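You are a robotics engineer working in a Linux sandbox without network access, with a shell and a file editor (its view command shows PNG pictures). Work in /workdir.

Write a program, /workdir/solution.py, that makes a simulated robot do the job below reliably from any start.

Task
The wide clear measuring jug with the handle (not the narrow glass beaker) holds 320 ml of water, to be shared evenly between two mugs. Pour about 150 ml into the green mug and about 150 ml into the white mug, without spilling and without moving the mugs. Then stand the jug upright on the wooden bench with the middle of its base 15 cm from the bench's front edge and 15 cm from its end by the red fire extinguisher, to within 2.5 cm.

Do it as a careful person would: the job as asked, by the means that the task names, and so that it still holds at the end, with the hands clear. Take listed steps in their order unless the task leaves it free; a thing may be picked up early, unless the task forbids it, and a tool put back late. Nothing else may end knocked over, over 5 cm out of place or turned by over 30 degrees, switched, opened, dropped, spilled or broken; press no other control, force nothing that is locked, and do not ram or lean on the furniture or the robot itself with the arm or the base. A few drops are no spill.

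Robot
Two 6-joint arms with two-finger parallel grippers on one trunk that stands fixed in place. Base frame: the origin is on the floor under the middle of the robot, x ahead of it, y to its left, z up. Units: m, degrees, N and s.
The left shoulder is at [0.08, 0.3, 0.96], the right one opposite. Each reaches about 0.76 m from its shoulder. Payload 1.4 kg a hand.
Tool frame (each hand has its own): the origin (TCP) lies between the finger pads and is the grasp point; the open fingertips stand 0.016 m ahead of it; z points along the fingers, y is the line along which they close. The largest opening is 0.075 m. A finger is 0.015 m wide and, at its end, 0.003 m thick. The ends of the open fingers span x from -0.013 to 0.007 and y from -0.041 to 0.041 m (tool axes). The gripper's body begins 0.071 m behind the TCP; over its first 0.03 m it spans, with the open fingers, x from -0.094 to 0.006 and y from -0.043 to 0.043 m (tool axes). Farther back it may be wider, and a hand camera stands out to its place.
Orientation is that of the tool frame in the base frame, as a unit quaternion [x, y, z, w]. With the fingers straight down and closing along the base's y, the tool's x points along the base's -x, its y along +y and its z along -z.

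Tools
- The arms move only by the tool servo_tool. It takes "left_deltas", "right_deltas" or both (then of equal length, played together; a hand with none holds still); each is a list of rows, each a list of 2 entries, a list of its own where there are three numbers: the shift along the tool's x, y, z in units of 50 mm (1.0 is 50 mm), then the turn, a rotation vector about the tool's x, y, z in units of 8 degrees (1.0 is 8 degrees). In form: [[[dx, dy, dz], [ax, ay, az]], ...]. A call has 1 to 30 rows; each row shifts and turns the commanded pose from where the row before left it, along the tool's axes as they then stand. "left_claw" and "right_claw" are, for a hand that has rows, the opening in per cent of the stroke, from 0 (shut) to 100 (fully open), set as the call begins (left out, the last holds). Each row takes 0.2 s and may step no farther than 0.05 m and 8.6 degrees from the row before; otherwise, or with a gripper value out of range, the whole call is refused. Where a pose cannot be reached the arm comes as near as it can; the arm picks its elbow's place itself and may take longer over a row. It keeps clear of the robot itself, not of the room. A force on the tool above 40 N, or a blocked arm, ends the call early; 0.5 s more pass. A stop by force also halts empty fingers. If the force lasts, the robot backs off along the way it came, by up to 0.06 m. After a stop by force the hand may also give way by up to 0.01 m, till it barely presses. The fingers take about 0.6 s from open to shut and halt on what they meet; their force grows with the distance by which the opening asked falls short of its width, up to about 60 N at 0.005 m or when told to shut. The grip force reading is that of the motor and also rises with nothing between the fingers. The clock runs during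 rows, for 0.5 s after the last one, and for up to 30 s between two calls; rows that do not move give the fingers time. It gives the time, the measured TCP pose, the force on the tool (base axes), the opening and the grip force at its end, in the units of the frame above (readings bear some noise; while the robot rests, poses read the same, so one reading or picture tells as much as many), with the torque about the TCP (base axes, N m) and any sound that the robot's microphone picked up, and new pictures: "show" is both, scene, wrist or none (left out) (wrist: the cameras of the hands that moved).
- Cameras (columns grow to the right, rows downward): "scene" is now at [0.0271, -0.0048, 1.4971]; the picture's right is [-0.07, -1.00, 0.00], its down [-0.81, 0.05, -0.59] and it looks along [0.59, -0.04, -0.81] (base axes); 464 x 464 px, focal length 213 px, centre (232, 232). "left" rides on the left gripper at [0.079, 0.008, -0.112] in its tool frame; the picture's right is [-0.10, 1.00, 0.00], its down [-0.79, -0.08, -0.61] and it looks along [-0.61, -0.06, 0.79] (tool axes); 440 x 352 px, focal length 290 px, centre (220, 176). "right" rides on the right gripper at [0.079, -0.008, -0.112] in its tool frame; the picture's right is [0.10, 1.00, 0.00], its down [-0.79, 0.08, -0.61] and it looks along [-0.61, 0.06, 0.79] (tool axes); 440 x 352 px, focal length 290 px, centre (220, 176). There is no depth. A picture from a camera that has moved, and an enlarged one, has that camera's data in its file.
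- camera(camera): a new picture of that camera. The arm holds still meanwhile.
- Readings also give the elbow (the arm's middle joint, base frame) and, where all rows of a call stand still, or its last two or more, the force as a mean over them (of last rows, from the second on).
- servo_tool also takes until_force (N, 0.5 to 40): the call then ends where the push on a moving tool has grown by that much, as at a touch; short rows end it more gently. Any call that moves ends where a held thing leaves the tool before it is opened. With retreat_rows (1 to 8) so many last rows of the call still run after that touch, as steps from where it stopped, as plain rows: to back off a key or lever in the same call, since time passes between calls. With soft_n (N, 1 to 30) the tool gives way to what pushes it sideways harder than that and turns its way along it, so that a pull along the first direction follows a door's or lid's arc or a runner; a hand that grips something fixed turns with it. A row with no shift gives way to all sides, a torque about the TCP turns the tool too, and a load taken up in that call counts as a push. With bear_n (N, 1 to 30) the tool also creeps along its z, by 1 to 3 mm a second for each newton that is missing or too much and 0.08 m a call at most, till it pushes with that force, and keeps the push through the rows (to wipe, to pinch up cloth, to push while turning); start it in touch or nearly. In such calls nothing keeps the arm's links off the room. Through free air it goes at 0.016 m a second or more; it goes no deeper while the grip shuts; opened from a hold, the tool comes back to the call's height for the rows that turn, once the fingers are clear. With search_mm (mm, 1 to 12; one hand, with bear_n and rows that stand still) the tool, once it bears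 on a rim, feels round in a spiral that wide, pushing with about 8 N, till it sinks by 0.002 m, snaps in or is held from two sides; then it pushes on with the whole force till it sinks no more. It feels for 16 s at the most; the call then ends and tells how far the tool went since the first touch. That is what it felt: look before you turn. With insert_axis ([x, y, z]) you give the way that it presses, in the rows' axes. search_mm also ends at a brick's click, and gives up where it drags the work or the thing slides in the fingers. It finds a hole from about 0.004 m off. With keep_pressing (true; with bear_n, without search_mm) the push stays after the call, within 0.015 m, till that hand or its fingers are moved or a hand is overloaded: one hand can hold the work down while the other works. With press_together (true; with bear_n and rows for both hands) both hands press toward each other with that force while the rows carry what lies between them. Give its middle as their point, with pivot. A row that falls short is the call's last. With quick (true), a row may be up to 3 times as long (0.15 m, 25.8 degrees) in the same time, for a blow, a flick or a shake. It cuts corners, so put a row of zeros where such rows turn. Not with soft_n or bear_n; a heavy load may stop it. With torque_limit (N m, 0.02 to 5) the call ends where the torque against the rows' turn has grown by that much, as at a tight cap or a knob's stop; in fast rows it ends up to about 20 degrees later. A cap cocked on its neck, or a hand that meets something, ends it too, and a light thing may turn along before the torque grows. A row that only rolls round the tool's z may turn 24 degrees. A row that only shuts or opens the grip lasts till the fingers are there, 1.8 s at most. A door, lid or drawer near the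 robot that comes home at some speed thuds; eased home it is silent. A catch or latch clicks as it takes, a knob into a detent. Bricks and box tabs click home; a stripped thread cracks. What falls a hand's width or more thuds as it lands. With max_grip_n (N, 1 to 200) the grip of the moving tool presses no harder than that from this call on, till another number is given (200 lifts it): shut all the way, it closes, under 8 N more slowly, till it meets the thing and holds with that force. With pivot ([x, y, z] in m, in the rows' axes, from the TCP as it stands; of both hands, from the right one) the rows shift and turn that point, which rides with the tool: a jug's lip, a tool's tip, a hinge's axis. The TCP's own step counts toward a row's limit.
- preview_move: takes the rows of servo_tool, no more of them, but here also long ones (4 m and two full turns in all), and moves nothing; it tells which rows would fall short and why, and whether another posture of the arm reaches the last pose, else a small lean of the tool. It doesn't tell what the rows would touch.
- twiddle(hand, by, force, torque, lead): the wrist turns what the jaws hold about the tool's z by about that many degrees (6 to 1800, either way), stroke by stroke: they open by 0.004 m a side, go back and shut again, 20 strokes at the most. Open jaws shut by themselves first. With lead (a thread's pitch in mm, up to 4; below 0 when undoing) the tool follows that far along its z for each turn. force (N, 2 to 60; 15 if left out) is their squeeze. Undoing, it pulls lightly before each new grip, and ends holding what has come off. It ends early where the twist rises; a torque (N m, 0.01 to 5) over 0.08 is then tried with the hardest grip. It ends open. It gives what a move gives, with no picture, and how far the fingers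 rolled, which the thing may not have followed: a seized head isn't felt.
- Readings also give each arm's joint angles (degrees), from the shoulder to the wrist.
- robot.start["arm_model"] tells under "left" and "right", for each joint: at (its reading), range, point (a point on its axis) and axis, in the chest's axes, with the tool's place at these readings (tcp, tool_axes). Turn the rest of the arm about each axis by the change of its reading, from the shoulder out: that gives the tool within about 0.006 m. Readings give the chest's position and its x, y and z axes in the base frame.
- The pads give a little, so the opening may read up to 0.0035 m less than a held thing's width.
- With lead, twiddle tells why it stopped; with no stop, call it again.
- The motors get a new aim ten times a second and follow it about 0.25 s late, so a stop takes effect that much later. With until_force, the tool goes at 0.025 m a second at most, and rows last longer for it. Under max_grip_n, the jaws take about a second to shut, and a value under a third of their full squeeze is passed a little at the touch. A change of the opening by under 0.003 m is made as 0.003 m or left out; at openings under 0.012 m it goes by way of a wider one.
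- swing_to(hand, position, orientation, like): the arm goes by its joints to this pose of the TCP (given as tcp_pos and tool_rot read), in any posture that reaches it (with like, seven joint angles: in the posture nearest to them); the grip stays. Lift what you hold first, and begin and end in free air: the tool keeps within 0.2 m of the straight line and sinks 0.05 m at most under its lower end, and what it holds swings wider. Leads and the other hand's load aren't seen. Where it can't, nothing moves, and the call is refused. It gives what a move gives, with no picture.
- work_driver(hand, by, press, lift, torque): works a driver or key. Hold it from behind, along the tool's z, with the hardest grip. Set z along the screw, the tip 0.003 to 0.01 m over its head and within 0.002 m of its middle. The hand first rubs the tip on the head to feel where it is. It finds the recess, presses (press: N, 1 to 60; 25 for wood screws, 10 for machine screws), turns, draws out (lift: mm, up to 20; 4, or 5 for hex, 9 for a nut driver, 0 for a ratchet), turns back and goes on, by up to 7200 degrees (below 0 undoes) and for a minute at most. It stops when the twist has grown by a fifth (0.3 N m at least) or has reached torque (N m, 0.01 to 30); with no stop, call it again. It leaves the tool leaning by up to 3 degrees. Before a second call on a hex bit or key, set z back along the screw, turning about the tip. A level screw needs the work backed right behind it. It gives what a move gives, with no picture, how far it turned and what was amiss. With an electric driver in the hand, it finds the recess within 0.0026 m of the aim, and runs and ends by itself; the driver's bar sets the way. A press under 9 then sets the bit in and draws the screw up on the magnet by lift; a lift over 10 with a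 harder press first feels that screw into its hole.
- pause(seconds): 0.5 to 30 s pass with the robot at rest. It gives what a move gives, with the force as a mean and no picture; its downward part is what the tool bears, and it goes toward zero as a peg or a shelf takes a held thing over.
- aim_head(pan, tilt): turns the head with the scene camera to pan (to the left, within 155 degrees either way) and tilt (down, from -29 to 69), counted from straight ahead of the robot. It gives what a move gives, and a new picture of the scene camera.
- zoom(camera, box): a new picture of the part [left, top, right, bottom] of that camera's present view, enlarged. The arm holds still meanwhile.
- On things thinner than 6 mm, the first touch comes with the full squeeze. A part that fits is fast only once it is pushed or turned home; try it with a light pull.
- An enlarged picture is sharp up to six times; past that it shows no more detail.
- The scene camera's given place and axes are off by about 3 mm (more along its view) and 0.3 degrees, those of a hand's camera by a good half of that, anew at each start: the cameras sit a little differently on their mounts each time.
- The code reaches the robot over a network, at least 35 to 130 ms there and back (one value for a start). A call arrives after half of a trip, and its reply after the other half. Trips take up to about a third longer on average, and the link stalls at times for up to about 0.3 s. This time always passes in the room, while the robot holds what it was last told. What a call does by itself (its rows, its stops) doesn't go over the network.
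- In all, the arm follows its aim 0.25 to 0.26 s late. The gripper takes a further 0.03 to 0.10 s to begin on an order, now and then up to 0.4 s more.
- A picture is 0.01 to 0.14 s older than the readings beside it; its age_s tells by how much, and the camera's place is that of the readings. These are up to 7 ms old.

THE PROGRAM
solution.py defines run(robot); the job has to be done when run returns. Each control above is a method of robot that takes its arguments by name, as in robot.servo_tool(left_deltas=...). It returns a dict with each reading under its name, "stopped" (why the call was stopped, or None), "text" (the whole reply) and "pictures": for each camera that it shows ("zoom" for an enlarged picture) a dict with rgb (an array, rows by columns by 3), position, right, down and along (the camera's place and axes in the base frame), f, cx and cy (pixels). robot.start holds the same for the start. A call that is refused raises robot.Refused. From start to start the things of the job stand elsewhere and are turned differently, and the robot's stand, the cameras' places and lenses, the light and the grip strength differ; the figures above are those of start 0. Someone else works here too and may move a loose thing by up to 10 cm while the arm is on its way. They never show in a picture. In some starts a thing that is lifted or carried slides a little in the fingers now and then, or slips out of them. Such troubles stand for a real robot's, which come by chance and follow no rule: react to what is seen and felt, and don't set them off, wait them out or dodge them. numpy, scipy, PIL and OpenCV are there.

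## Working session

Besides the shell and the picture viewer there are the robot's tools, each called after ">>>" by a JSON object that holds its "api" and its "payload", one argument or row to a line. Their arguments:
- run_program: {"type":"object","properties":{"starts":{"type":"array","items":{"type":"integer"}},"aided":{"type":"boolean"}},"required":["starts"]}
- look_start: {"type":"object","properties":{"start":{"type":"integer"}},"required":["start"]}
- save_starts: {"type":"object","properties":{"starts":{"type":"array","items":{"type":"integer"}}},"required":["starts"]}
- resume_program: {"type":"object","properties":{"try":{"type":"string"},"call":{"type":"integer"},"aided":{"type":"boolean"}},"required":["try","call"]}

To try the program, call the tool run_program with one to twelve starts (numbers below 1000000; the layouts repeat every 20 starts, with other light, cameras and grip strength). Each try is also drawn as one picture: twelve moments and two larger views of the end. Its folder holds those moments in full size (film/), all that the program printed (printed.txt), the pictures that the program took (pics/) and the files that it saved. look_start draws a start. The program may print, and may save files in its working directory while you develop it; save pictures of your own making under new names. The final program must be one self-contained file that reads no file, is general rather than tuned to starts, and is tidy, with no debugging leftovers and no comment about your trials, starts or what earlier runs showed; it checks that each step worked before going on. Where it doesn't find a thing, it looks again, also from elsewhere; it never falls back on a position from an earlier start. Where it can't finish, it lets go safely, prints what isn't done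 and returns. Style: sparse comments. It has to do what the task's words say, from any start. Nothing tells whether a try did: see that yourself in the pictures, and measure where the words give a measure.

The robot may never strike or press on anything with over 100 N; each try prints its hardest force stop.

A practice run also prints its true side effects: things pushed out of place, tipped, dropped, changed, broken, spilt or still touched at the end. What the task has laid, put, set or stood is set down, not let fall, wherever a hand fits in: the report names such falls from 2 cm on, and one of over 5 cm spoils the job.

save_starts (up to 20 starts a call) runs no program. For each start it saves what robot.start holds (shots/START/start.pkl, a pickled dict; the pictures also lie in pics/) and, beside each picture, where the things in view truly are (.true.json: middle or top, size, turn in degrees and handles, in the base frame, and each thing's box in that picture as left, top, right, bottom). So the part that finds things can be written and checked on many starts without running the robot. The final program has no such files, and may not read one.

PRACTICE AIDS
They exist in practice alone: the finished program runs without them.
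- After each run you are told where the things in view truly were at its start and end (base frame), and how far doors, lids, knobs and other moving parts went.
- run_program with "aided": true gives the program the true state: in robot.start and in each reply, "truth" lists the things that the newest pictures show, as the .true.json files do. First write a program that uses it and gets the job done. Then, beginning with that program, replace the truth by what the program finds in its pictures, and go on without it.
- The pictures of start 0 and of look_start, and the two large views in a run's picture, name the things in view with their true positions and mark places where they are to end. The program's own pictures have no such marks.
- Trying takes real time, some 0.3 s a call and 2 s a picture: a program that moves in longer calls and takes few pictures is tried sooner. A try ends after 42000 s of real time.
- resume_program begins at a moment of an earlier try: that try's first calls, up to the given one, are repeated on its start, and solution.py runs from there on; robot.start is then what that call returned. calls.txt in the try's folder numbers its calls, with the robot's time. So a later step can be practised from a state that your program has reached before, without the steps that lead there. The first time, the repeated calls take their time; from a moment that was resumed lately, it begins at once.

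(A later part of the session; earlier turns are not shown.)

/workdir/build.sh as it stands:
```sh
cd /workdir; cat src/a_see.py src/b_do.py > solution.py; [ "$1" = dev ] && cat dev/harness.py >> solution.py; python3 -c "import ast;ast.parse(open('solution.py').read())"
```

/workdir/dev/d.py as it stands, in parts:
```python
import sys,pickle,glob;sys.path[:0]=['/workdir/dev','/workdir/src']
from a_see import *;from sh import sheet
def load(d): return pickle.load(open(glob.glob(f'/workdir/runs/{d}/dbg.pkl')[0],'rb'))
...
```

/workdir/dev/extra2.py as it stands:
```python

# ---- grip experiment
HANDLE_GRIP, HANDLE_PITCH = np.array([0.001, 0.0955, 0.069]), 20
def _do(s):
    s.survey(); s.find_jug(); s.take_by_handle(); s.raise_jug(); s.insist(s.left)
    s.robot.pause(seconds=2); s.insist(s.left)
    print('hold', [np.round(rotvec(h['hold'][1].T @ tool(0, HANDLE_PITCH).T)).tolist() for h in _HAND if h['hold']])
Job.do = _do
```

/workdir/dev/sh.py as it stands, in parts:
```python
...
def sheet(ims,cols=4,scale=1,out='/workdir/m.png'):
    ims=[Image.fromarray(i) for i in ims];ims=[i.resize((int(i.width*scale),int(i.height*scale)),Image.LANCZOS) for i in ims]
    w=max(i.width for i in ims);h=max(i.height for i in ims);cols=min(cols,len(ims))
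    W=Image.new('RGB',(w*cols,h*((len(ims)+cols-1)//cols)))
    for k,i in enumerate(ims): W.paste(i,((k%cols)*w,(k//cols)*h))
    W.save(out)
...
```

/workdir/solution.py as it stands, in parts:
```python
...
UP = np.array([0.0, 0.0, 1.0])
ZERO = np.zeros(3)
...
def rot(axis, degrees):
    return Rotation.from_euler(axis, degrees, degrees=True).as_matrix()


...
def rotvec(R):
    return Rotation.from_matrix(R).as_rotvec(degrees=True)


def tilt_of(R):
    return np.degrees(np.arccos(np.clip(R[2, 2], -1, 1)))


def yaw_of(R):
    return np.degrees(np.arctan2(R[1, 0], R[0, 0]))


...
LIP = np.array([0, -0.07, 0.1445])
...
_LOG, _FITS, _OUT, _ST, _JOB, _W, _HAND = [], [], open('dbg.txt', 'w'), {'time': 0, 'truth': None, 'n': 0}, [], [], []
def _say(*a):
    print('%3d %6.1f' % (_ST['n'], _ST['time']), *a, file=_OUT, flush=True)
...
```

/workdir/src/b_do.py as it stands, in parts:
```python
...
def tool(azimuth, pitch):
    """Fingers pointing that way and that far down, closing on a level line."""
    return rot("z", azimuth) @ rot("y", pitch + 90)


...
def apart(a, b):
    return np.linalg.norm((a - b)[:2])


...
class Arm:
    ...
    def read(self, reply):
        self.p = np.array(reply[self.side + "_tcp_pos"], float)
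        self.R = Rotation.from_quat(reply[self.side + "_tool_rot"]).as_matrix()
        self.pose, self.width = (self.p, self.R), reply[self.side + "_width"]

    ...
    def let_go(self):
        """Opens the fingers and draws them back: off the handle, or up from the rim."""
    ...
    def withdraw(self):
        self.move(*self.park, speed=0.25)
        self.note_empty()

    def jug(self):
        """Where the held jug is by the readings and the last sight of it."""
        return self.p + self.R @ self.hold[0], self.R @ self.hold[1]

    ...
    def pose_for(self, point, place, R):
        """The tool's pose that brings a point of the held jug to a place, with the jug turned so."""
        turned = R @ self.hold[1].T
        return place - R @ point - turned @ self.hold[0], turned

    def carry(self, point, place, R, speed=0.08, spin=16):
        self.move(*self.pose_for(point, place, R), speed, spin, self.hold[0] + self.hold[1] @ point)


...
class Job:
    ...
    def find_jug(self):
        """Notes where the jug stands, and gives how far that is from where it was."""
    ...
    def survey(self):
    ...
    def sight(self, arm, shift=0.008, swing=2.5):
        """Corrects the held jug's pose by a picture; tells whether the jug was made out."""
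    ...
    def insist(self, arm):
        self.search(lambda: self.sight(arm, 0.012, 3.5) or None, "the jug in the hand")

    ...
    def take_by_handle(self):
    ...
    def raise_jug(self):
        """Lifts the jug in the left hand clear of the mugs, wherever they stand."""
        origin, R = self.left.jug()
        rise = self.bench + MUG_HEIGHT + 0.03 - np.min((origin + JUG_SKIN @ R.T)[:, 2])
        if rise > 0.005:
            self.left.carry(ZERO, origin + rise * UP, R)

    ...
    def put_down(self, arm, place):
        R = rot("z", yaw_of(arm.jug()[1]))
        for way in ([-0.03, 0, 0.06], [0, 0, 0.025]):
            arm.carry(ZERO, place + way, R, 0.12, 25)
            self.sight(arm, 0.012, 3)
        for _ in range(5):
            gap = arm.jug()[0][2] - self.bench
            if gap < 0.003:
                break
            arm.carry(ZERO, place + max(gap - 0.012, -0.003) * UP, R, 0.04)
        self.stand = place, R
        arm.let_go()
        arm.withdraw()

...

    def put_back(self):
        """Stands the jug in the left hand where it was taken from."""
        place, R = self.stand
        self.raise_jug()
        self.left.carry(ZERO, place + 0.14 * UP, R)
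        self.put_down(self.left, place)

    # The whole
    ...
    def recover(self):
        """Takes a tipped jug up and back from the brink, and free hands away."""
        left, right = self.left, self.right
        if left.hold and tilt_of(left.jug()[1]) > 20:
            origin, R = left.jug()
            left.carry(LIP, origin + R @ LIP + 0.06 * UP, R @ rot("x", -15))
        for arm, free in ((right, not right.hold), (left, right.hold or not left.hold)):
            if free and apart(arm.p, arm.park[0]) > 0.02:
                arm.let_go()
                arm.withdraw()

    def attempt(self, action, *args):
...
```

```bash
cd /workdir && for r in runs/022_*; do echo $r; grep -A30 "left 7 err" $r/dbg.txt | tail -14 | cut -c1-170; done; python3 - <<'E'
import sys;sys.path[:0]=['/workdir/dev','/workdir/src']
from d import *
ims=[]
for run in ('022_start6206','022_start88874','022_start40100'):
    D=load(run)
    for f in D['fits']:
        if 'sight' in f['who'][0]:
            im=f['pic']['rgb'].copy();cv2.putText(im,'%s %d'%(run,f['n']),(4,16),0,.55,(255,255,0),1,cv2.LINE_AA);ims.append(im)
sheet(ims,3,.8)
import shutil;shutil.copy('m.png','m1.png');ims=[]
for run in ('022_start6206','022_start88874','022_start40100'):
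    for h in load(run)['hand']:
        im=h['pic']['rgb'].copy();cv2.putText(im,'%s %d'%(run,h['n']),(4,16),0,.55,(255,255,0),1,cv2.LINE_AA);ims.append(im)
sheet(ims,4,.9)
E
```

```text
runs/022_start40100
 28   50.5 left 7 err [1.3 0.4 1.6] [-0.6 -0.1  0. ] w 0.0096 
 30   54.1 left 15 err [-6.   0.9  1.5] [ 0.1 -0.6  0.2] w 0.0096 tilt 0.7 base z 56 lead 62
 31   54.1 FIT sight<<lambda><search jug score 1.48 at [607.2 181.2 911.6] moved [-1.  -2.8 -6.5] [ 1.3  0.4 -1.3] tilt 1.5 yaw -0.2 
 33   59.3 left 9 err [ 5.1  0.1 -0.7] [-0.  0.  0.] w 0.0096 tilt 1.5 base z 126 lead 62
 34   59.3 FIT sight<<lambda><search jug score 1.42 at [612.4 181.2 985.6] moved [ 0.3 -0.7 -0.5] [0.3 0.  0. ] tilt 1.7 yaw -0.2 
 37   64.7 FIT sight<<lambda><search jug score 1.41 at [612.2 181.1 986.6] moved [-0.4 -0.1  1. ] [ 0.  -0.  -0.1] tilt 1.7 yaw -0.3 
 40   64.7 FIT finder<search<find_mug mug score 0.83 at [622.1   9.2 858.3] moved [-0. -0.  0.] [-0. -0.  0.] tilt 0.0 yaw 0.0 
 40   64.7 WATER None
 41   64.7 FIT finder<search<find_mug mug score 0.90 at [ 559.5 -145.1  862.1] moved [-0.  -0.  -0.1] [-0. -0. -0.] tilt 0.0 yaw -0.0 
 41   64.7 WATER None
runs/022_start6206
 27   48.6 left 7 err [ 2.1 -2.3  2.6] [-1.2 -0.3  0.6] w 0.0097 
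 29   52.3 left 15 err [-6.4 -0.1  6.4] [-0.6 -1.3  0.3] w 0.0097 tilt 1.5 base z 61 lead 58
 30   52.3 FIT sight<<lambda><search jug score 1.50 at [579.9 228.1 919.3] moved [ -4.1  -2.3 -12.5] [ 3.  -0.7 -2.3] tilt 3.2 yaw -1.4 
 32   57.4 left 9 err [ 5.5  1.  -1.7] [-0.   0.2  0.3] w 0.0097 tilt 3.0 base z 126 lead 58
 33   57.4 FIT sight<<lambda><search jug score 1.46 at [585.5 228.6 992.7] moved [-0.3 -0.6 -0.3] [ 0.1 -0.  -0.1] tilt 3.1 yaw -1.3 
 36   62.6 FIT sight<<lambda><search jug score 1.44 at [584.4 228.  994.4] moved [-1.4 -0.3  1.8] [-0.1 -0.  -0.1] tilt 3.0 yaw -1.3 
 39   62.6 FIT finder<search<find_mug mug score 0.84 at [555.6  68.7 864.8] moved [-0.1  0.1  0.1] [ 0. -0.  0.] tilt 0.0 yaw 0.0 
 39   62.6 WATER None
 40   62.6 FIT finder<search<find_mug mug score 0.89 at [ 612.7 -109.   869.1] moved [-0.5  0.2  0.4] [-0. -0. -0.] tilt 0.0 yaw -0.0 
 40   62.6 WATER None
runs/022_start88874
 27   49.1 left 7 err [ 0.7 -0.4  0.4] [-0.2  0.6  0. ] w 0.0095 
 29   52.8 left 15 err [-8.2 -0.3  2.7] [-1.  -0.6  0.3] w 0.0095 tilt 1.2 base z 59 lead 62
 30   52.8 FIT sight<<lambda><search jug score 1.48 at [602.8 238.6 917.6] moved [-1.4 -4.6 -5.8] [ 1.4  0.1 -0.6] tilt 0.6 yaw 0.2 
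 32   57.5 left 9 err [ 4.7  0.4 -1.2] [ 0. -0.  0.] w 0.0095 tilt 0.6 base z 124 lead 62
 33   57.5 FIT sight<<lambda><search jug score 1.55 at [606.5 239.7 987.5] moved [ 0.3  0.  -0.2] [0.3 0.2 0.6] tilt 0.8 yaw 0.8 
 36   62.7 FIT sight<<lambda><search jug score 1.55 at [607.2 240.  988.2] moved [0.3 0.2 0.6] [ 0.  -0.1 -0.1] tilt 0.9 yaw 0.8 
 39   62.7 FIT finder<search<find_mug mug score 0.77 at [590.7 100.  861. ] moved [ 0.2  0.1 -0. ] [ 0.  0. -0.] tilt 0.0 yaw -0.0 
 39   62.7 WATER None
 40   62.7 FIT finder<search<find_mug mug score 0.93 at [598.  -64.2 865.6] moved [-0.3  0.   0.5] [-0. -0. -0.] tilt 0.0 yaw -0.0 
 40   62.7 WATER None
```

View /workdir/m1.png

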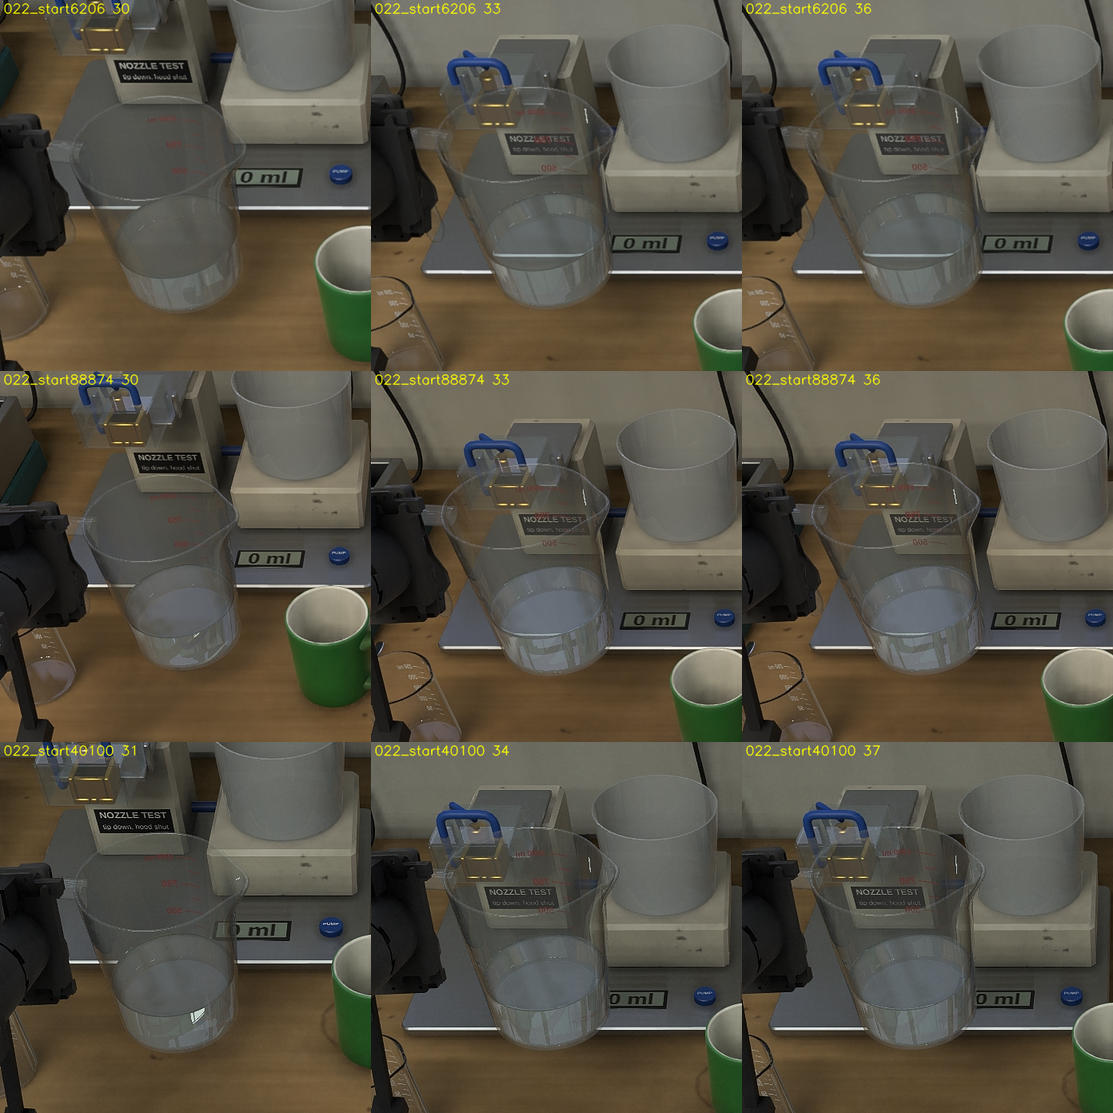

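View /workdir/m.png

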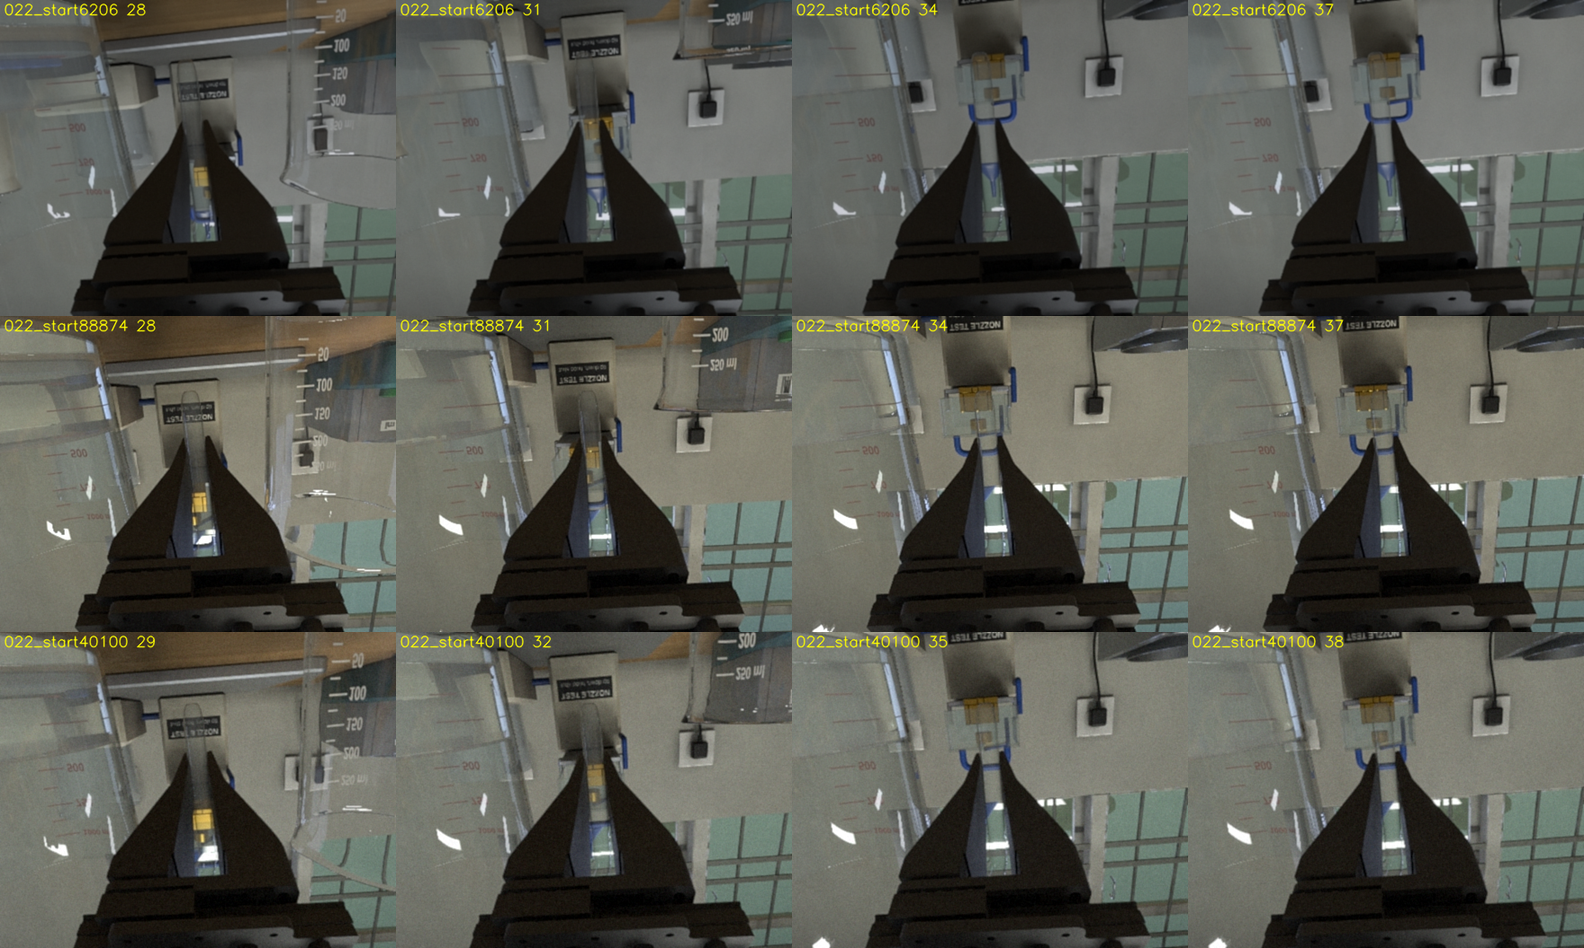

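```bash
cd /workdir && sh build.sh dev && grep -v "^HANDLE_GRIP" dev/extra2.py >> solution.py
```

```text
(no output)
```

>>> {"api": "run_program", "payload": {
  "starts": [6206,88874,40100]
}}

```text
start 6206: the program ran to its end; ended at 66 s after 39 calls; force stops 0; side effects: jug is still touched; picture: runs/023_start6206/film.png
truly, at the start (base frame, m): measuring jug middle [0.589, 0.241, 0.932], turned 90.0 degrees; mug middle [0.577, 0.065, 0.907], turned -16.0 degrees; mug middle [0.604, -0.106, 0.907], turned 174.0 degrees; wash bench top [0.79, 0.16, 0.86], turned -90.0 degrees; lab beaker middle [0.58, 0.4, 0.907], turned 90.0 degrees; teaspoon middle [0.66, 0.5, 0.867], turned -180.0 degrees; kettle switch middle [0.803, -0.177, 0.898], turned to 0.0 degrees (shut 0.0, open 14.0); nozzle rig hood middle [0.789, 0.321, 1.051], turned to -0.0 degrees (shut 0.0, open 100.0)
truly, at the end (base frame, m): measuring jug middle [0.592, 0.24, 1.059], turned 90.0 degrees; mug middle [0.577, 0.065, 0.907], turned -16.0 degrees; mug middle [0.604, -0.106, 0.907], turned 174.0 degrees; wash bench top [0.79, 0.16, 0.86], turned -90.0 degrees; lab beaker middle [0.58, 0.4, 0.907], turned 90.0 degrees; nozzle rig hood middle [0.789, 0.321, 1.051], turned to -0.0 degrees (shut 0.0, open 100.0); nozzle rig middle [0.84, 0.25, 0.949], turned -90.0 degrees; ultrasonic bath middle [0.84, 0.6, 0.915], turned -90.0 degrees
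truly, parts that move: kettle switch turns from 0 (shut) to 14 (open) degrees: 0 at the start, 0 to 0 on the way, 0 at the end; nozzle rig hood turns from 0 (shut) to 100 (open) degrees: -0 at the start, -0 to -0 on the way, -0 at the end; nozzle rig pump button slides from 0 (shut) to 4 (open) mm: -0 at the start, -0 to -0 on the way, -0 at the end; ultrasonic bath start button slides from 0 (shut) to 4 (open) mm: -0 at the start, -0 to -0 on the way, -0 at the end; ultrasonic bath timer dial turns from 0 (shut) to 90 (open) degrees: 0 at the start, 0 to 0 on the way, 0 at the end
hold [[-1.0, -1.0, 1.0], [-1.0, -1.0, 1.0], [-1.0, -1.0, 1.0]]
WATERS
FINAL [0, 0] time 61.3 widths 95 95 95 95

start 88874: the program ran to its end; ended at 68 s after 41 calls; force stops 0; side effects: jug is still touched; picture: runs/023_start88874/film.png
truly, at the start (base frame, m): measuring jug middle [0.603, 0.257, 0.932], turned 90.0 degrees; mug middle [0.574, 0.085, 0.907], turned -113.0 degrees; mug middle [0.584, -0.078, 0.907], turned -122.0 degrees; wash bench top [0.79, 0.16, 0.86], turned -90.0 degrees; lab beaker middle [0.58, 0.4, 0.907], turned 90.0 degrees; teaspoon middle [0.66, 0.5, 0.867], turned -180.0 degrees; nozzle rig hood middle [0.789, 0.321, 1.051], turned to -0.0 degrees (shut 0.0, open 100.0)
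truly, at the end (base frame, m): measuring jug middle [0.6, 0.256, 1.059], turned 88.0 degrees; mug middle [0.574, 0.085, 0.907], turned -113.0 degrees; mug middle [0.584, -0.078, 0.907], turned -122.0 degrees; wash bench top [0.79, 0.16, 0.86], turned -90.0 degrees; nozzle rig hood middle [0.789, 0.321, 1.051], turned to -0.0 degrees (shut 0.0, open 100.0); lab beaker middle [0.58, 0.4, 0.907], turned 90.0 degrees; teaspoon middle [0.66, 0.5, 0.867], turned -180.0 degrees; spray nozzle middle [0.56, 0.53, 0.875], turned 90.0 degrees; nozzle rig pump button middle [0.755, 0.11, 0.877], slid to -0.0 (shut 0.0, open 0.004); nozzle rig middle [0.84, 0.25, 0.949], turned -90.0 degrees; ultrasonic bath middle [0.84, 0.6, 0.915], turned -90.0 degrees
truly, parts that move: nozzle rig hood turns from 0 (shut) to 100 (open) degrees: -0 at the start, -0 to -0 on the way, -0 at the end; nozzle rig pump button slides from 0 (shut) to 4 (open) mm: -0 at the start, -0 to -0 on the way, -0 at the end; ultrasonic bath start button slides from 0 (shut) to 4 (open) mm: -0 at the start, -0 to -0 on the way, -0 at the end
hold [[-0.0, 3.0, 2.0], [-0.0, 3.0, 3.0], [-0.0, 3.0, 3.0]]
WATERS
FINAL [0, 0] time 63.6 widths 99 97 97 97

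start 40100: the program ran to its end; ended at 66 s after 39 calls; force stops 0; side effects: jug is still touched; picture: runs/023_start40100/film.png
truly, at the start (base frame, m): measuring jug middle [0.61, 0.197, 0.932], turned 90.0 degrees; mug middle [0.605, -0.003, 0.907], turned -131.0 degrees; mug middle [0.541, -0.139, 0.907], turned 165.0 degrees; wash bench top [0.79, 0.11, 0.86], turned -90.0 degrees; lab beaker middle [0.58, 0.35, 0.907], turned 90.0 degrees; spray nozzle middle [0.56, 0.48, 0.875], turned 90.0 degrees; kettle switch middle [0.803, -0.227, 0.898], turned to 0.0 degrees (shut 0.0, open 14.0); nozzle rig hood middle [0.789, 0.271, 1.051], turned to -0.0 degrees (shut 0.0, open 100.0)
truly, at the end (base frame, m): measuring jug middle [0.616, 0.196, 1.059], turned 90.0 degrees; mug middle [0.605, -0.003, 0.907], turned -131.0 degrees; mug middle [0.541, -0.139, 0.907], turned 165.0 degrees; wash bench top [0.79, 0.11, 0.86], turned -90.0 degrees; nozzle rig hood middle [0.789, 0.271, 1.051], turned to -0.0 degrees (shut 0.0, open 100.0); lab beaker middle [0.58, 0.35, 0.907], turned 90.0 degrees; nozzle rig middle [0.84, 0.2, 0.949], turned -90.0 degrees; ultrasonic bath middle [0.84, 0.55, 0.915], turned -90.0 degrees
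truly, parts that move: kettle switch turns from 0 (shut) to 14 (open) degrees: 0 at the start, 0 to 0 on the way, 0 at the end; nozzle rig hood turns from 0 (shut) to 100 (open) degrees: -0 at the start, -0 to -0 on the way, -0 at the end; ultrasonic bath start button slides from 0 (shut) to 4 (open) mm: -0 at the start, -0 to -0 on the way, -0 at the end; nozzle rig pump button slides from 0 (shut) to 4 (open) mm: -0 at the start, -0 to -0 on the way, -0 at the end
hold [[-1.0, -1.0, 1.0], [-1.0, -1.0, 1.0], [-1.0, -1.0, 1.0]]
WATERS
FINAL [0, 0] time 61.5 widths 96 96 96 96
```

```bash
cd /workdir && python3 - <<'E'
p='src/b_do.py';s=open(p).read()
def rep(a,b):
    global s
    assert s.count(a)==1,a
    s=s.replace(a,b)
rep('''        R = rot("z", yaw_of(arm.jug()[1]))
        for way in ([-0.03, 0, 0.06], [0, 0, 0.025]):
            arm.carry(ZERO, place + way, R, 0.12, 25)
            self.sight(arm, 0.012, 3)
        for _ in range(5):
            gap = arm.jug()[0][2] - self.bench
            if gap < 0.003:
                break
            arm.carry(ZERO, place + max(gap - 0.012, -0.003) * UP, R, 0.04)
        self.stand = place, R
''','''        upright = rot("z", yaw_of(arm.jug()[1]))
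        # A jug that has slid far is set down on its edge, so that the hand stays clear of the bench.
        pitch = -np.degrees(np.arcsin(arm.pose_for(ZERO, place, upright)[1][2, 2]))
        lean = max(HANDLE_PITCH - 5 - pitch, 0)
        R, rest = upright @ rot("y", lean), np.r_[place[:2], self.bench + 0.05 * np.sin(np.radians(lean))]
        for way in ([-0.03, 0, 0.06], [0, 0, 0.025]):
            arm.carry(ZERO, rest + way, R, 0.12, 25)
            self.sight(arm, 0.012, 3)
        for _ in range(5):
            gap = arm.jug()[0][2] - rest[2]
            if gap < 0.003:
                break
            arm.carry(ZERO, rest + max(gap - 0.012, -0.003) * UP, R, 0.04)
        self.stand = place, upright
''')
rep('''    def put_back(self):
        """Stands the jug in the left hand where it was taken from."""
        place, R = self.stand
        self.raise_jug()
        self.left.carry(ZERO, place + 0.14 * UP, R)
        self.put_down(self.left, place)
''','''    def bring_back(self):
        """Holds the jug in the left hand upright over the place that it was taken from."""
        self.raise_jug()
        self.left.carry(ZERO, self.stand[0] + 0.14 * UP, self.stand[1])

    def put_back(self):
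        self.bring_back()
        self.put_down(self.left, self.stand[0])
''')
rep('''        """Takes a tipped jug up and back from the brink, and free hands away."""
        left, right = self.left, self.right
        if left.hold and tilt_of(left.jug()[1]) > 20:
            origin, R = left.jug()
            left.carry(LIP, origin + R @ LIP + 0.06 * UP, R @ rot("x", -15))
        for arm, free in ((right, not right.hold), (left, right.hold or not left.hold)):
            if free and apart(arm.p, arm.park[0]) > 0.02:
                arm.let_go()
                arm.withdraw()
''','''        """Takes free hands away, and a tipped jug back from the brink and into full view."""
        left, right = self.left, self.right
        for arm, free in ((right, not right.hold), (left, right.hold or not left.hold)):
            if free and apart(arm.p, arm.park[0]) > 0.02:
                arm.let_go()
                arm.withdraw()
        if left.hold and tilt_of(left.jug()[1]) > 28:
            origin, R = left.jug()
            left.carry(LIP, origin + R @ LIP + 0.06 * UP, R @ rot("x", -15))
            self.bring_back()
''')
open(p,'w').write(s)
E
cat > dev/extra2.py <<'E'

# ---- grip experiment
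_VAR = {'A': ([0.002, 0.0955, 0.089], 10), 'B': ([0.001, 0.0955, 0.069], 20), 'C': ([0.003, 0.0955, 0.097], 10)}
def _do(s):
    global HANDLE_GRIP, HANDLE_PITCH
    s.survey(); home = s.stand[0].copy(); out = []
    for v in 'BAC' * 5:
        HANDLE_GRIP, HANDLE_PITCH = np.array(_VAR[v][0]), _VAR[v][1]
        _say('VARIANT', v)
        try:
            s.find_jug(); s.take_by_handle(); s.raise_jug(); s.insist(s.left)
            a = rotvec(s.left.hold[1].T @ tool(0, HANDLE_PITCH).T)
            out.append('%s%+.0f' % (v, a[1]))
            s.stand = home, np.eye(3)
            s.put_down(s.left, home)
        except Trouble as t:
            out.append('%s!' % v); print(str(t)[:60])
            if s.left.hold: s.attempt(s.put_back)
            else: s.attempt(s.recover)
            if s.left.hold: break
    print(*sorted(out, key=lambda x: x[0])); _HAND[:] = _HAND[:0]
Job.do = _do
E
sh build.sh dev && cat dev/extra2.py >> solution.py
```

```text
(no output)
```

>>> {"api": "run_program", "payload": {
  "starts": [6206,88874,3018,7010]
}}

```text
start 6206: the program ran to its end; ended at 1026 s after 555 calls; force stops 0; side effects: spilled 8 ml or g; something was spilt; picture: runs/024_start6206/film.png
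truly, at the start (base frame, m): measuring jug middle [0.589, 0.241, 0.932], turned 90.0 degrees; mug middle [0.577, 0.065, 0.907], turned -16.0 degrees; mug middle [0.604, -0.106, 0.907], turned 174.0 degrees; wash bench top [0.79, 0.16, 0.86], turned -90.0 degrees; lab beaker middle [0.58, 0.4, 0.907], turned 90.0 degrees; teaspoon middle [0.66, 0.5, 0.867], turned -180.0 degrees; kettle switch middle [0.803, -0.177, 0.898], turned to 0.0 degrees (shut 0.0, open 14.0); nozzle rig hood middle [0.789, 0.321, 1.051], turned to -0.0 degrees (shut 0.0, open 100.0)
truly, at the end (base frame, m): measuring jug middle [0.597, 0.24, 0.932], turned 56.0 degrees; mug middle [0.577, 0.065, 0.907], turned -16.0 degrees; mug middle [0.604, -0.106, 0.907], turned 174.0 degrees; wash bench top [0.79, 0.16, 0.86], turned -90.0 degrees; lab beaker middle [0.601, 0.408, 0.907], turned 107.0 degrees; spray nozzle middle [0.56, 0.53, 0.875], turned 90.0 degrees; teaspoon middle [0.66, 0.5, 0.867], turned -180.0 degrees; nozzle rig hood middle [0.789, 0.321, 1.051], turned to -0.0 degrees (shut 0.0, open 100.0)
truly, parts that move: kettle switch turns from 0 (shut) to 14 (open) degrees: 0 at the start, 0 to 0 on the way, 0 at the end; nozzle rig hood turns from 0 (shut) to 100 (open) degrees: -0 at the start, -0 to -0 on the way, -0 at the end; nozzle rig pump button slides from 0 (shut) to 4 (open) mm: -0 at the start, -0 to -0 on the way, -0 at the end; ultrasonic bath timer dial turns from 0 (shut) to 90 (open) degrees: 0 at the start, 0 to 0 on the way, 0 at the end; ultrasonic bath start button slides from 0 (shut) to 4 (open) mm: -0 at the start, -0 to -0 on the way, -0 at the end
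A-1 A-1 A+0 A-2 A+2 B-0 B+1 B+1 B+0 B+1 C+1 C-0 C-1 C-4 C+1
WATERS
FINAL [0, 0] time 1023.8 widths

start 88874: the program ran to its end; ended at 968 s after 523 calls; force stops 1, the hardest at 40 N; side effects: none; picture: runs/024_start88874/film.png
truly, at the start (base frame, m): measuring jug middle [0.603, 0.257, 0.932], turned 90.0 degrees; mug middle [0.574, 0.085, 0.907], turned -113.0 degrees; mug middle [0.584, -0.078, 0.907], turned -122.0 degrees; wash bench top [0.79, 0.16, 0.86], turned -90.0 degrees; lab beaker middle [0.58, 0.4, 0.907], turned 90.0 degrees; teaspoon middle [0.66, 0.5, 0.867], turned -180.0 degrees; nozzle rig hood middle [0.789, 0.321, 1.051], turned to -0.0 degrees (shut 0.0, open 100.0)
truly, at the end (base frame, m): measuring jug middle [0.611, 0.257, 0.932], turned 69.0 degrees; mug middle [0.574, 0.085, 0.907], turned -113.0 degrees; mug middle [0.584, -0.078, 0.907], turned -122.0 degrees; wash bench top [0.79, 0.16, 0.86], turned -90.0 degrees; lab beaker middle [0.595, 0.425, 0.907], turned 105.0 degrees; spray nozzle middle [0.56, 0.53, 0.875], turned 90.0 degrees; nozzle rig hood middle [0.789, 0.321, 1.051], turned to -0.0 degrees (shut 0.0, open 100.0)
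truly, parts that move: nozzle rig hood turns from 0 (shut) to 100 (open) degrees: -0 at the start, -0 to -0 on the way, -0 at the end; nozzle rig pump button slides from 0 (shut) to 4 (open) mm: -0 at the start, -0 to -0 on the way, -0 at the end; ultrasonic bath start button slides from 0 (shut) to 4 (open) mm: -0 at the start, -0 to -0 on the way, -0 at the end
STOPPED 482 stopped in row 2 (left hand): the force on the tool passed i
stopped in row 2 (left hand): the force on the tool passed i
A+3 A+4 A+3 A+1 A! B+4 B+4 B+3 B+4 B+3 C+4 C+5 C+4 C+3 C-1
WATERS
FINAL [0, 0] time 966.1 widths

start 3018: the program ran to its end; ended at 906 s after 473 calls; force stops 0; side effects: spilled 10 ml or g; beaker was pushed out of place; something was spilt; picture: runs/024_start3018/film.png
truly, at the start (base frame, m): measuring jug middle [0.603, 0.25, 0.932], turned 90.0 degrees; mug middle [0.581, 0.078, 0.907], turned 170.0 degrees; mug middle [0.569, -0.066, 0.907], turned 167.0 degrees; wash bench top [0.79, 0.16, 0.86], turned -90.0 degrees; lab beaker middle [0.58, 0.4, 0.907], turned 90.0 degrees; teaspoon middle [0.66, 0.5, 0.867], turned -180.0 degrees; nozzle rig hood middle [0.789, 0.321, 1.051], turned to -0.0 degrees (shut 0.0, open 100.0)
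truly, at the end (base frame, m): measuring jug middle [0.612, 0.205, 0.932], turned -80.0 degrees; mug middle [0.581, 0.078, 0.907], turned 170.0 degrees; mug middle [0.569, -0.066, 0.907], turned 167.0 degrees; wash bench top [0.79, 0.16, 0.86], turned -90.0 degrees; lab beaker middle [0.61, 0.412, 0.907], turned 126.0 degrees; spray nozzle middle [0.56, 0.53, 0.875], turned 90.0 degrees; teaspoon middle [0.66, 0.5, 0.867], turned -180.0 degrees; nozzle rig hood middle [0.789, 0.321, 1.051], turned to -0.0 degrees (shut 0.0, open 100.0)
truly, parts that move: nozzle rig hood turns from 0 (shut) to 100 (open) degrees: -0 at the start, -0 to -0 on the way, -0 at the end; nozzle rig pump button slides from 0 (shut) to 4 (open) mm: -0 at the start, -0 to -0 on the way, -0 at the end; ultrasonic bath start button slides from 0 (shut) to 4 (open) mm: -0 at the start, -0 to -0 on the way, -0 at the end
the standing jug was not found
the standing jug was not found
the standing jug was not found
the standing jug was not found
the standing jug was not found
A-1 A+1 A+1 A! A! B+1 B+1 B+3 B-15 B! C+1 C+1 C+1 C! C!
WATERS
FINAL [0, 0] time 903.7 widths

start 7010: the program ran to its end; ended at 968 s after 488 calls; force stops 0; side effects: spilled 3 ml or g; something was spilt; picture: runs/024_start7010/film.png
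truly, at the start (base frame, m): measuring jug middle [0.652, 0.246, 0.932], turned 90.0 degrees; mug middle [0.623, 0.078, 0.907], turned -5.0 degrees; mug middle [0.651, -0.072, 0.907], turned -100.0 degrees; wash bench top [0.84, 0.16, 0.86], turned -90.0 degrees; lab beaker middle [0.63, 0.4, 0.907], turned 90.0 degrees; teaspoon middle [0.71, 0.5, 0.867], turned -180.0 degrees
truly, at the end (base frame, m): measuring jug middle [0.706, 0.195, 0.932], turned -98.0 degrees; mug middle [0.623, 0.078, 0.907], turned -5.0 degrees; mug middle [0.651, -0.072, 0.907], turned -100.0 degrees; wash bench top [0.84, 0.16, 0.86], turned -90.0 degrees; lab beaker middle [0.64, 0.412, 0.907], turned 97.0 degrees; spray nozzle middle [0.61, 0.53, 0.875], turned 90.0 degrees; spray nozzle middle [0.61, 0.59, 0.875], turned 90.0 degrees; teaspoon middle [0.71, 0.5, 0.867], turned -180.0 degrees; spray nozzle middle [0.61, 0.65, 0.875], turned 90.0 degrees
truly, parts that move: nozzle rig hood turns from 0 (shut) to 100 (open) degrees: -0 at the start, -0 to -0 on the way, -0 at the end; nozzle rig pump button slides from 0 (shut) to 4 (open) mm: -0 at the start, -0 to -0 on the way, -0 at the end; ultrasonic bath start button slides from 0 (shut) to 4 (open) mm: -0 at the start, -0 to -0 on the way, -0 at the end
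the standing jug was not found
the standing jug was not found
the standing jug was not found
the standing jug was not found
A+3 A+3 A-10 A-19 A! B+3 B+2 B+2 B+2 B! C+2 C+3 C+2 C! C!
WATERS
FINAL [0, 0] time 966.0 widths
```

```bash
cd /workdir; for r in 3018 7010; do echo == $r; awk '/VARIANT/{n++} n>=10 && n<=11' runs/024_start$r/dbg.txt | grep -v "hand_error\|HANDERR" | cut -c1-165 | head -52 | tail -42; done
```

```text
== 3018
335  612.2 left 2 err [ 0.2  0.1 -1. ] [-0.   0.2 -0.1] w 0.0299 
336  612.2 FIT finder<search<find_jug jug score 1.40 at [607.1 238.1 861.9] moved [-0.1 -0.3 -0.2] [ 0.1 -0.1 -0. ] tilt 0.1 yaw -16.8 
338  618.5 left 6 err [3.2 1.7 7. ] [ 0.5 -0.4 -0.6] w 0.0299 
339  619.5 left 2 err [ 0.3 -1.2  0.1] [-0.2 -0.3 -0.1] w 0.0299 
340  619.5 FIT finder<search<find_jug jug score 1.42 at [607.4 238.2 861.8] moved [ 0.  -0.1 -0.3] [ 0.1 -0.1  0.1] tilt 0.2 yaw -16.7 
342  625.8 left 4 err [-2.3 -0.8 -2.9] [-0.7  0.4  0. ] w 0.0299 
343  626.8 left 2 err [ 0.2 -0.5 -0.3] [-0.1  0.  -0. ] w 0.0299 
344  626.8 FIT finder<search<find_jug jug score 1.43 at [606.7 237.7 862.3] moved [-0.9 -0.6  0.4] [ 0.1 -0.1 -0. ] tilt 0.1 yaw -16.8 
345  631.4 left 6 err [-0.1 -0.8  1.7] [ 0.4 -0.1 -0.3] w 0.0299 
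346  633.2 left 6 err [0.5 1.1 1.3] [ 0.2 -0.2 -0. ] w 0.0177 
347  635.4 left 7 err [ 1.1 -3.   2.3] [-1.5 -0.2  0.1] w 0.0096 
349  639.0 left 15 err [-1.6  2.8 12.1] [-0.8 -2.9  0.9] w 0.0096 tilt 3.0 base z 67 lead 51
350  639.0 FIT sight<<lambda><search jug score 1.33 at [610.4 240.9 926.1] moved [-3.3 -3.6 -6.1] [ 2.5 -0.6 -2. ] tilt 3.9 yaw -18.0 
352  643.9 left 8 err [4.9 0.  2.3] [-0.5 -0.3  0.1] w 0.0099 tilt 3.9 base z 131 lead 49
353  643.9 FIT sight<<lambda><search jug score 1.34 at [603.6 246.7 981.3] moved [ 34.9  -6.9 -16.5] [ 5.1 14.9  8. ] tilt 12.9 yaw -9.7 
355  648.7 left 6 err [-0.3 -2.   7.3] [ 0.8 -0.1 -0.1] w 0.0099 tilt 10.1 base z 75 lead 41
356  648.7 FIT sight<put_down<_do jug score 1.34 at [571.2 234.7 937.2] moved [-1.4 -1.8  0.9] [ 0.  -0.1 -0.7] tilt 10.1 yaw -10.4 
357  653.2 left 5 err [-8.8 -0.3  4.4] [ 0.2 -0.8 -0.4] w 0.0099 tilt 9.4 base z 37 lead 39
358  653.2 FIT sight<put_down<_do jug score 1.32 at [594.9 238.7 897.9] moved [ 2.3  1.7 -0.8] [-0.2  0.   0.5] tilt 9.4 yaw -9.7 
359  657.2 left 4 err [-1.   1.5  0.5] [-0.1  0.1 -0. ] w 0.0099 tilt 10.2 base z 25 lead 39
360  658.5 left 4 err [3.3 1.4 5.9] [-0.1 -0.7 -0.2] w 0.0099 tilt 9.4 base z 19 lead 33
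361  659.9 left 4 err [1.6 1.6 4. ] [ 0.1 -0.7  0.2] w 0.0099 tilt 9.5 base z 10 lead 29
362  662.1 left 8 err [-1.3  2.7 -3.8] [0.2 0.8 0.4] w 0.0099 tilt 10.3 base z 7 lead 5
363  665.1 left 7 err [ 0.1 -0.8 -0.5] [-0.  -0.1 -0.2] w 0.0338 
364  668.1 left 12 err [3.4 0.9 8.2] [-0.3 -0.6  0.3] w 0.0338 
365  670.6 left 8 err [-0.8 -1.5  0.9] [ 0.2 -0.8 -0.6] w 0.0338 
365  670.6 VARIANT A
366  670.6 FIT finder<search<find_jug jug score 0.65 at [605.9 221.5 863.2] moved [-10.6 -11.9   1.1] [  0.2   0.2 -13.1] tilt 0.3 yaw -22.8 
368  670.6 FIT finder<search<find_jug jug score 0.29 at [ 763.6 -422.8  862.7] moved [29.8 -5.6  1.1] [ 0.1  0.1 24.7] tilt 0.1 yaw 15.0 
369  670.6 FIT finder<search<find_jug jug score 0.24 at [ 655.7 -345.5  862. ] moved [17.8  1.8  0.5] [-0.  -0.2 15.3] tilt 0.2 yaw 5.6 
370  670.6 FIT finder<search<find_jug jug score 0.65 at [607.9 221.7 861.8] moved [-34.7  15.1   0.6] [ -0.2   0.2 -32.4] tilt 0.2 yaw -42.1 
371  670.6 FIT finder<search<find_jug jug score 0.27 at [778.  144.5 862. ] moved [17.2 -1.4 -0. ] [ 0.4 -0.6  7.1] tilt 0.7 yaw -2.6 
373  686.0 FIT finder<search<find_jug jug score 0.67 at [609.6 222.1 861.7] moved [ -5.7 -12.1  -0.6] [  0.2  -0.1 -11.2] tilt 0.3 yaw -21.0 
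375  686.0 FIT finder<search<find_jug jug score 0.28 at [ 766.8 -428.3  864.2] moved [29.6 -7.1  2.5] [ 0.2  0.3 24.8] tilt 0.3 yaw 15.1 
376  686.0 FIT finder<search<find_jug jug score 0.26 at [ 661.7 -354.1  861.2] moved [16.1  4.6 -0.7] [ 0.3  0.  15. ] tilt 0.3 yaw 5.2 
377  686.0 FIT finder<search<find_jug jug score 0.22 at [ 710.  -466.2  865.6] moved [65.5  4.   4. ] [ 0.   0.1 48.2] tilt 0.1 yaw 38.5 
378  686.0 FIT finder<search<find_jug jug score 0.30 at [ 814.6 -447.8  859.8] moved [27.9 -3.4 -1.3] [-0.3  0.  17.6] tilt 0.3 yaw 7.9 
380  701.6 FIT finder<search<find_jug jug score 0.61 at [604.2 221.4 863.5] moved [  8.5 -17.2   1.2] [0.2 0.3 4.3] tilt 0.4 yaw -5.4 
382  701.6 FIT finder<search<find_jug jug score 0.24 at [ 758.2 -419.1  863.1] moved [25.6 -6.3  1.6] [-0.  -0.2 23.1] tilt 0.2 yaw 13.4 
383  701.6 FIT finder<search<find_jug jug score 0.64 at [606.1 221.4 862.5] moved [-33.4  11.9   1.1] [ -0.1   0.1 -29. ] tilt 0.2 yaw -38.7 
384  701.6 FIT finder<search<find_jug jug score 0.25 at [759.7 144.9 863.7] moved [-4.1  0.5  2. ] [0.2 0.  0.2] tilt 0.2 yaw -9.6 
385  701.6 FIT finder<search<find_jug jug score 0.26 at [789.7 584.8 856. ] moved [25.4  0.3 -5.7] [ 0.2 -0.1 19.8] tilt 0.2 yaw 10.0 
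== 7010
341  650.9 left 2 err [1.  0.5 0.3] [-0.1  0.   0.1] w 0.0296 
342  650.9 FIT finder<search<find_jug jug score 1.55 at [655.1 235.4 862.8] moved [ 0.2 -0.7 -0.4] [ 0.2 -0.   0.1] tilt 0.2 yaw -13.5 
343  655.4 left 6 err [0.1 0.6 0.3] [ 0.3 -0.  -0.4] w 0.0296 
344  657.2 left 6 err [-0.7  0.7  0.5] [0.2 0.2 0.1] w 0.0179 
345  659.4 left 7 err [ 2.  -4.4  4.6] [-1.5 -0.7 -0.4] w 0.0097 
347  663.1 left 15 err [0.  1.1 9.5] [-0.5 -2.4  0.4] w 0.0094 tilt 2.5 base z 63 lead 54
348  663.1 FIT sight<<lambda><search jug score 1.34 at [658.9 236.9 926.2] moved [-3.  -4.6 -4.2] [ 2.7 -0.4 -2.1] tilt 3.5 yaw -15.3 
350  668.3 left 8 err [ 3.4 -0.  -2. ] [ 0.1 -0.1 -0.1] w 0.0097 tilt 3.6 base z 126 lead 55
351  668.3 FIT sight<<lambda><search jug score 1.42 at [662.5 237.  989.4] moved [0.4 0.3 0.1] [-0.2  0.   0.1] tilt 3.5 yaw -15.3 
353  673.2 left 7 err [-4.   0.2  9.9] [ 0.1 -0.5  0.2] w 0.0097 tilt 0.5 base z 70 lead 46
354  673.2 FIT sight<put_down<_do jug score 1.35 at [619.3 233.1 934.1] moved [-1.8 -1.3  0.7] [ 0.2 -0.  -0.3] tilt 0.6 yaw -15.3 
355  677.4 left 5 err [-5.9  1.3  9. ] [ 0.3 -0.6 -0.1] w 0.0097 tilt 0.7 base z 33 lead 39
356  677.4 FIT sight<put_down<_do jug score 1.44 at [649.  237.7 896.1] moved [ 0.3  2.2 -0.7] [ 0.1 -0.1  0. ] tilt 0.8 yaw -15.4 
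357  681.5 left 4 err [-0.6  1.8  1.2] [-0.1 -0.2 -0.1] w 0.0097 tilt 0.3 base z 22 lead 38
358  682.9 left 4 err [2.8 0.2 8.7] [ 0.  -0.8  0.1] w 0.0097 tilt 0.8 base z 18 lead 30
359  684.3 left 4 err [ 0.7 -0.6 -0.1] [ 0.  -0.2  0.1] w 0.0097 tilt 0.2 base z 6 lead 29
360  685.5 left 3 err [ 0.8 -0.6  3.3] [-0.  -0.5  0.1] w 0.0097 tilt 0.5 base z 0 lead 26
361  687.7 left 8 err [-1.1  3.  -1. ] [0.3 0.7 0.3] w 0.0094 tilt 0.4 base z -1 lead 3
362  689.9 left 7 err [ 0.1 -1.   0.1] [0. 0. 0.] w 0.0335 
363  692.9 left 12 err [ 3.5 -2.2  3.2] [-0.4 -0.8  0.3] w 0.0335 
364  695.5 left 10 err [ 0.2 -0.8  6.3] [ 0.3 -0.9 -0.4] w 0.0335 
364  695.5 VARIANT A
365  695.5 FIT finder<search<find_jug jug score 1.54 at [655.6 234.7 863. ] moved [2.6 0.1 0. ] [0.2 0.  0.8] tilt 0.2 yaw -14.5 
366  701.7 left 16 err [-4.9  2.9 -1.3] [0.2 0.2 0.8] w 0.0296 
367  702.7 left 2 err [ 0.7  1.  -0. ] [0.2 0.1 0.1] w 0.0296 
368  702.7 FIT finder<search<find_jug jug score 1.51 at [655.2 234.5 863.3] moved [-0.3 -0.7  0.1] [0.2 0.  0. ] tilt 0.2 yaw -14.5 
370  709.2 left 6 err [1.4 1.8 3.2] [ 0.4 -0.3 -0.7] w 0.0296 
371  710.2 left 2 err [ 0.8 -1.9  0.7] [-0.4 -0.4 -0.1] w 0.0296 
372  711.2 left 2 err [ 0.1 -1.2 -1.1] [-0.3 -0.1 -0. ] w 0.0296 
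373  711.2 FIT finder<search<find_jug jug score 1.53 at [655.1 234.5 863.3] moved [ 0.1 -0.5 -0.2] [ 0.2  0.1 -0. ] tilt 0.2 yaw -14.5 
375  717.5 left 4 err [-3.8 -0.1 -3.3] [-0.1  0.9 -0.1] w 0.0296 
376  718.8 left 2 err [ 0.6  0.9 -0.5] [ 0.1 -0.2 -0.1] w 0.0296 
377  718.8 FIT finder<search<find_jug jug score 1.51 at [655.1 234.4 863.4] moved [ 0.1 -0.5 -0.2] [0.2 0.  0. ] tilt 0.2 yaw -14.5 
378  723.0 left 6 err [ 0.2 -0.5  3.6] [ 0.4 -0.9 -0.4] w 0.0296 
379  724.0 left 2 err [ 0.5 -0.9 -0.3] [0.2 0.2 0.5] w 0.0296 
380  725.9 left 6 err [-0.5  0.1 -0.3] [-0.2 -0.   0.2] w 0.0175 
381  728.0 left 7 err [ 0.1 -2.1  2.3] [-1.4 -0.1 -0.1] w 0.0097 
383  731.8 left 15 err [-2.6  1.  -7.4] [-1.  -1.4  0.6] w 0.0097 tilt 1.8 base z 48 lead 71
384  731.8 FIT sight<<lambda><search jug score 1.39 at [655.6 234.9 909.2] moved [-0.8 -1.9 -4.1] [ 1.3 -0.1 -0.7] tilt 1.6 yaw -14.7 
386  737.1 left 10 err [ 8.   2.5 -1.4] [0.6 0.2 0.2] w 0.0183 tilt 1.6 base z 124 lead 72
387  737.1 FIT sight<<lambda><search jug score 1.38 at [627.6 246.9 990.3] moved [15.1  3.4 -1.9] [ 2.1 22.  -2.6] tilt 20.8 yaw -17.9 
389  741.8 left 5 err [-2.6 -2.2  7.5] [-0.8  0.2 -0.4] w 0.0097 tilt 14.4 base z 81 lead 64
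```

```bash
cd /workdir && python3 - <<'E'
import sys;sys.path[:0]=['/workdir/dev','/workdir/src']
from d import *
D=load('024_start6206');ims=[];seen=set()
for f in D['fits']:
    if f['who'][0]=='sight' and 'lambda' in f['who'][1] and f['n'] not in seen:
        seen.add(f['n']);im=f['pic']['rgb'][60:420,60:420].copy();cv2.putText(im,'%d'%(f['n']),(4,26),0,.9,(255,255,0),2,cv2.LINE_AA);ims.append(im)
sheet(ims,8,.55)
E
```

```text
(no output)
```

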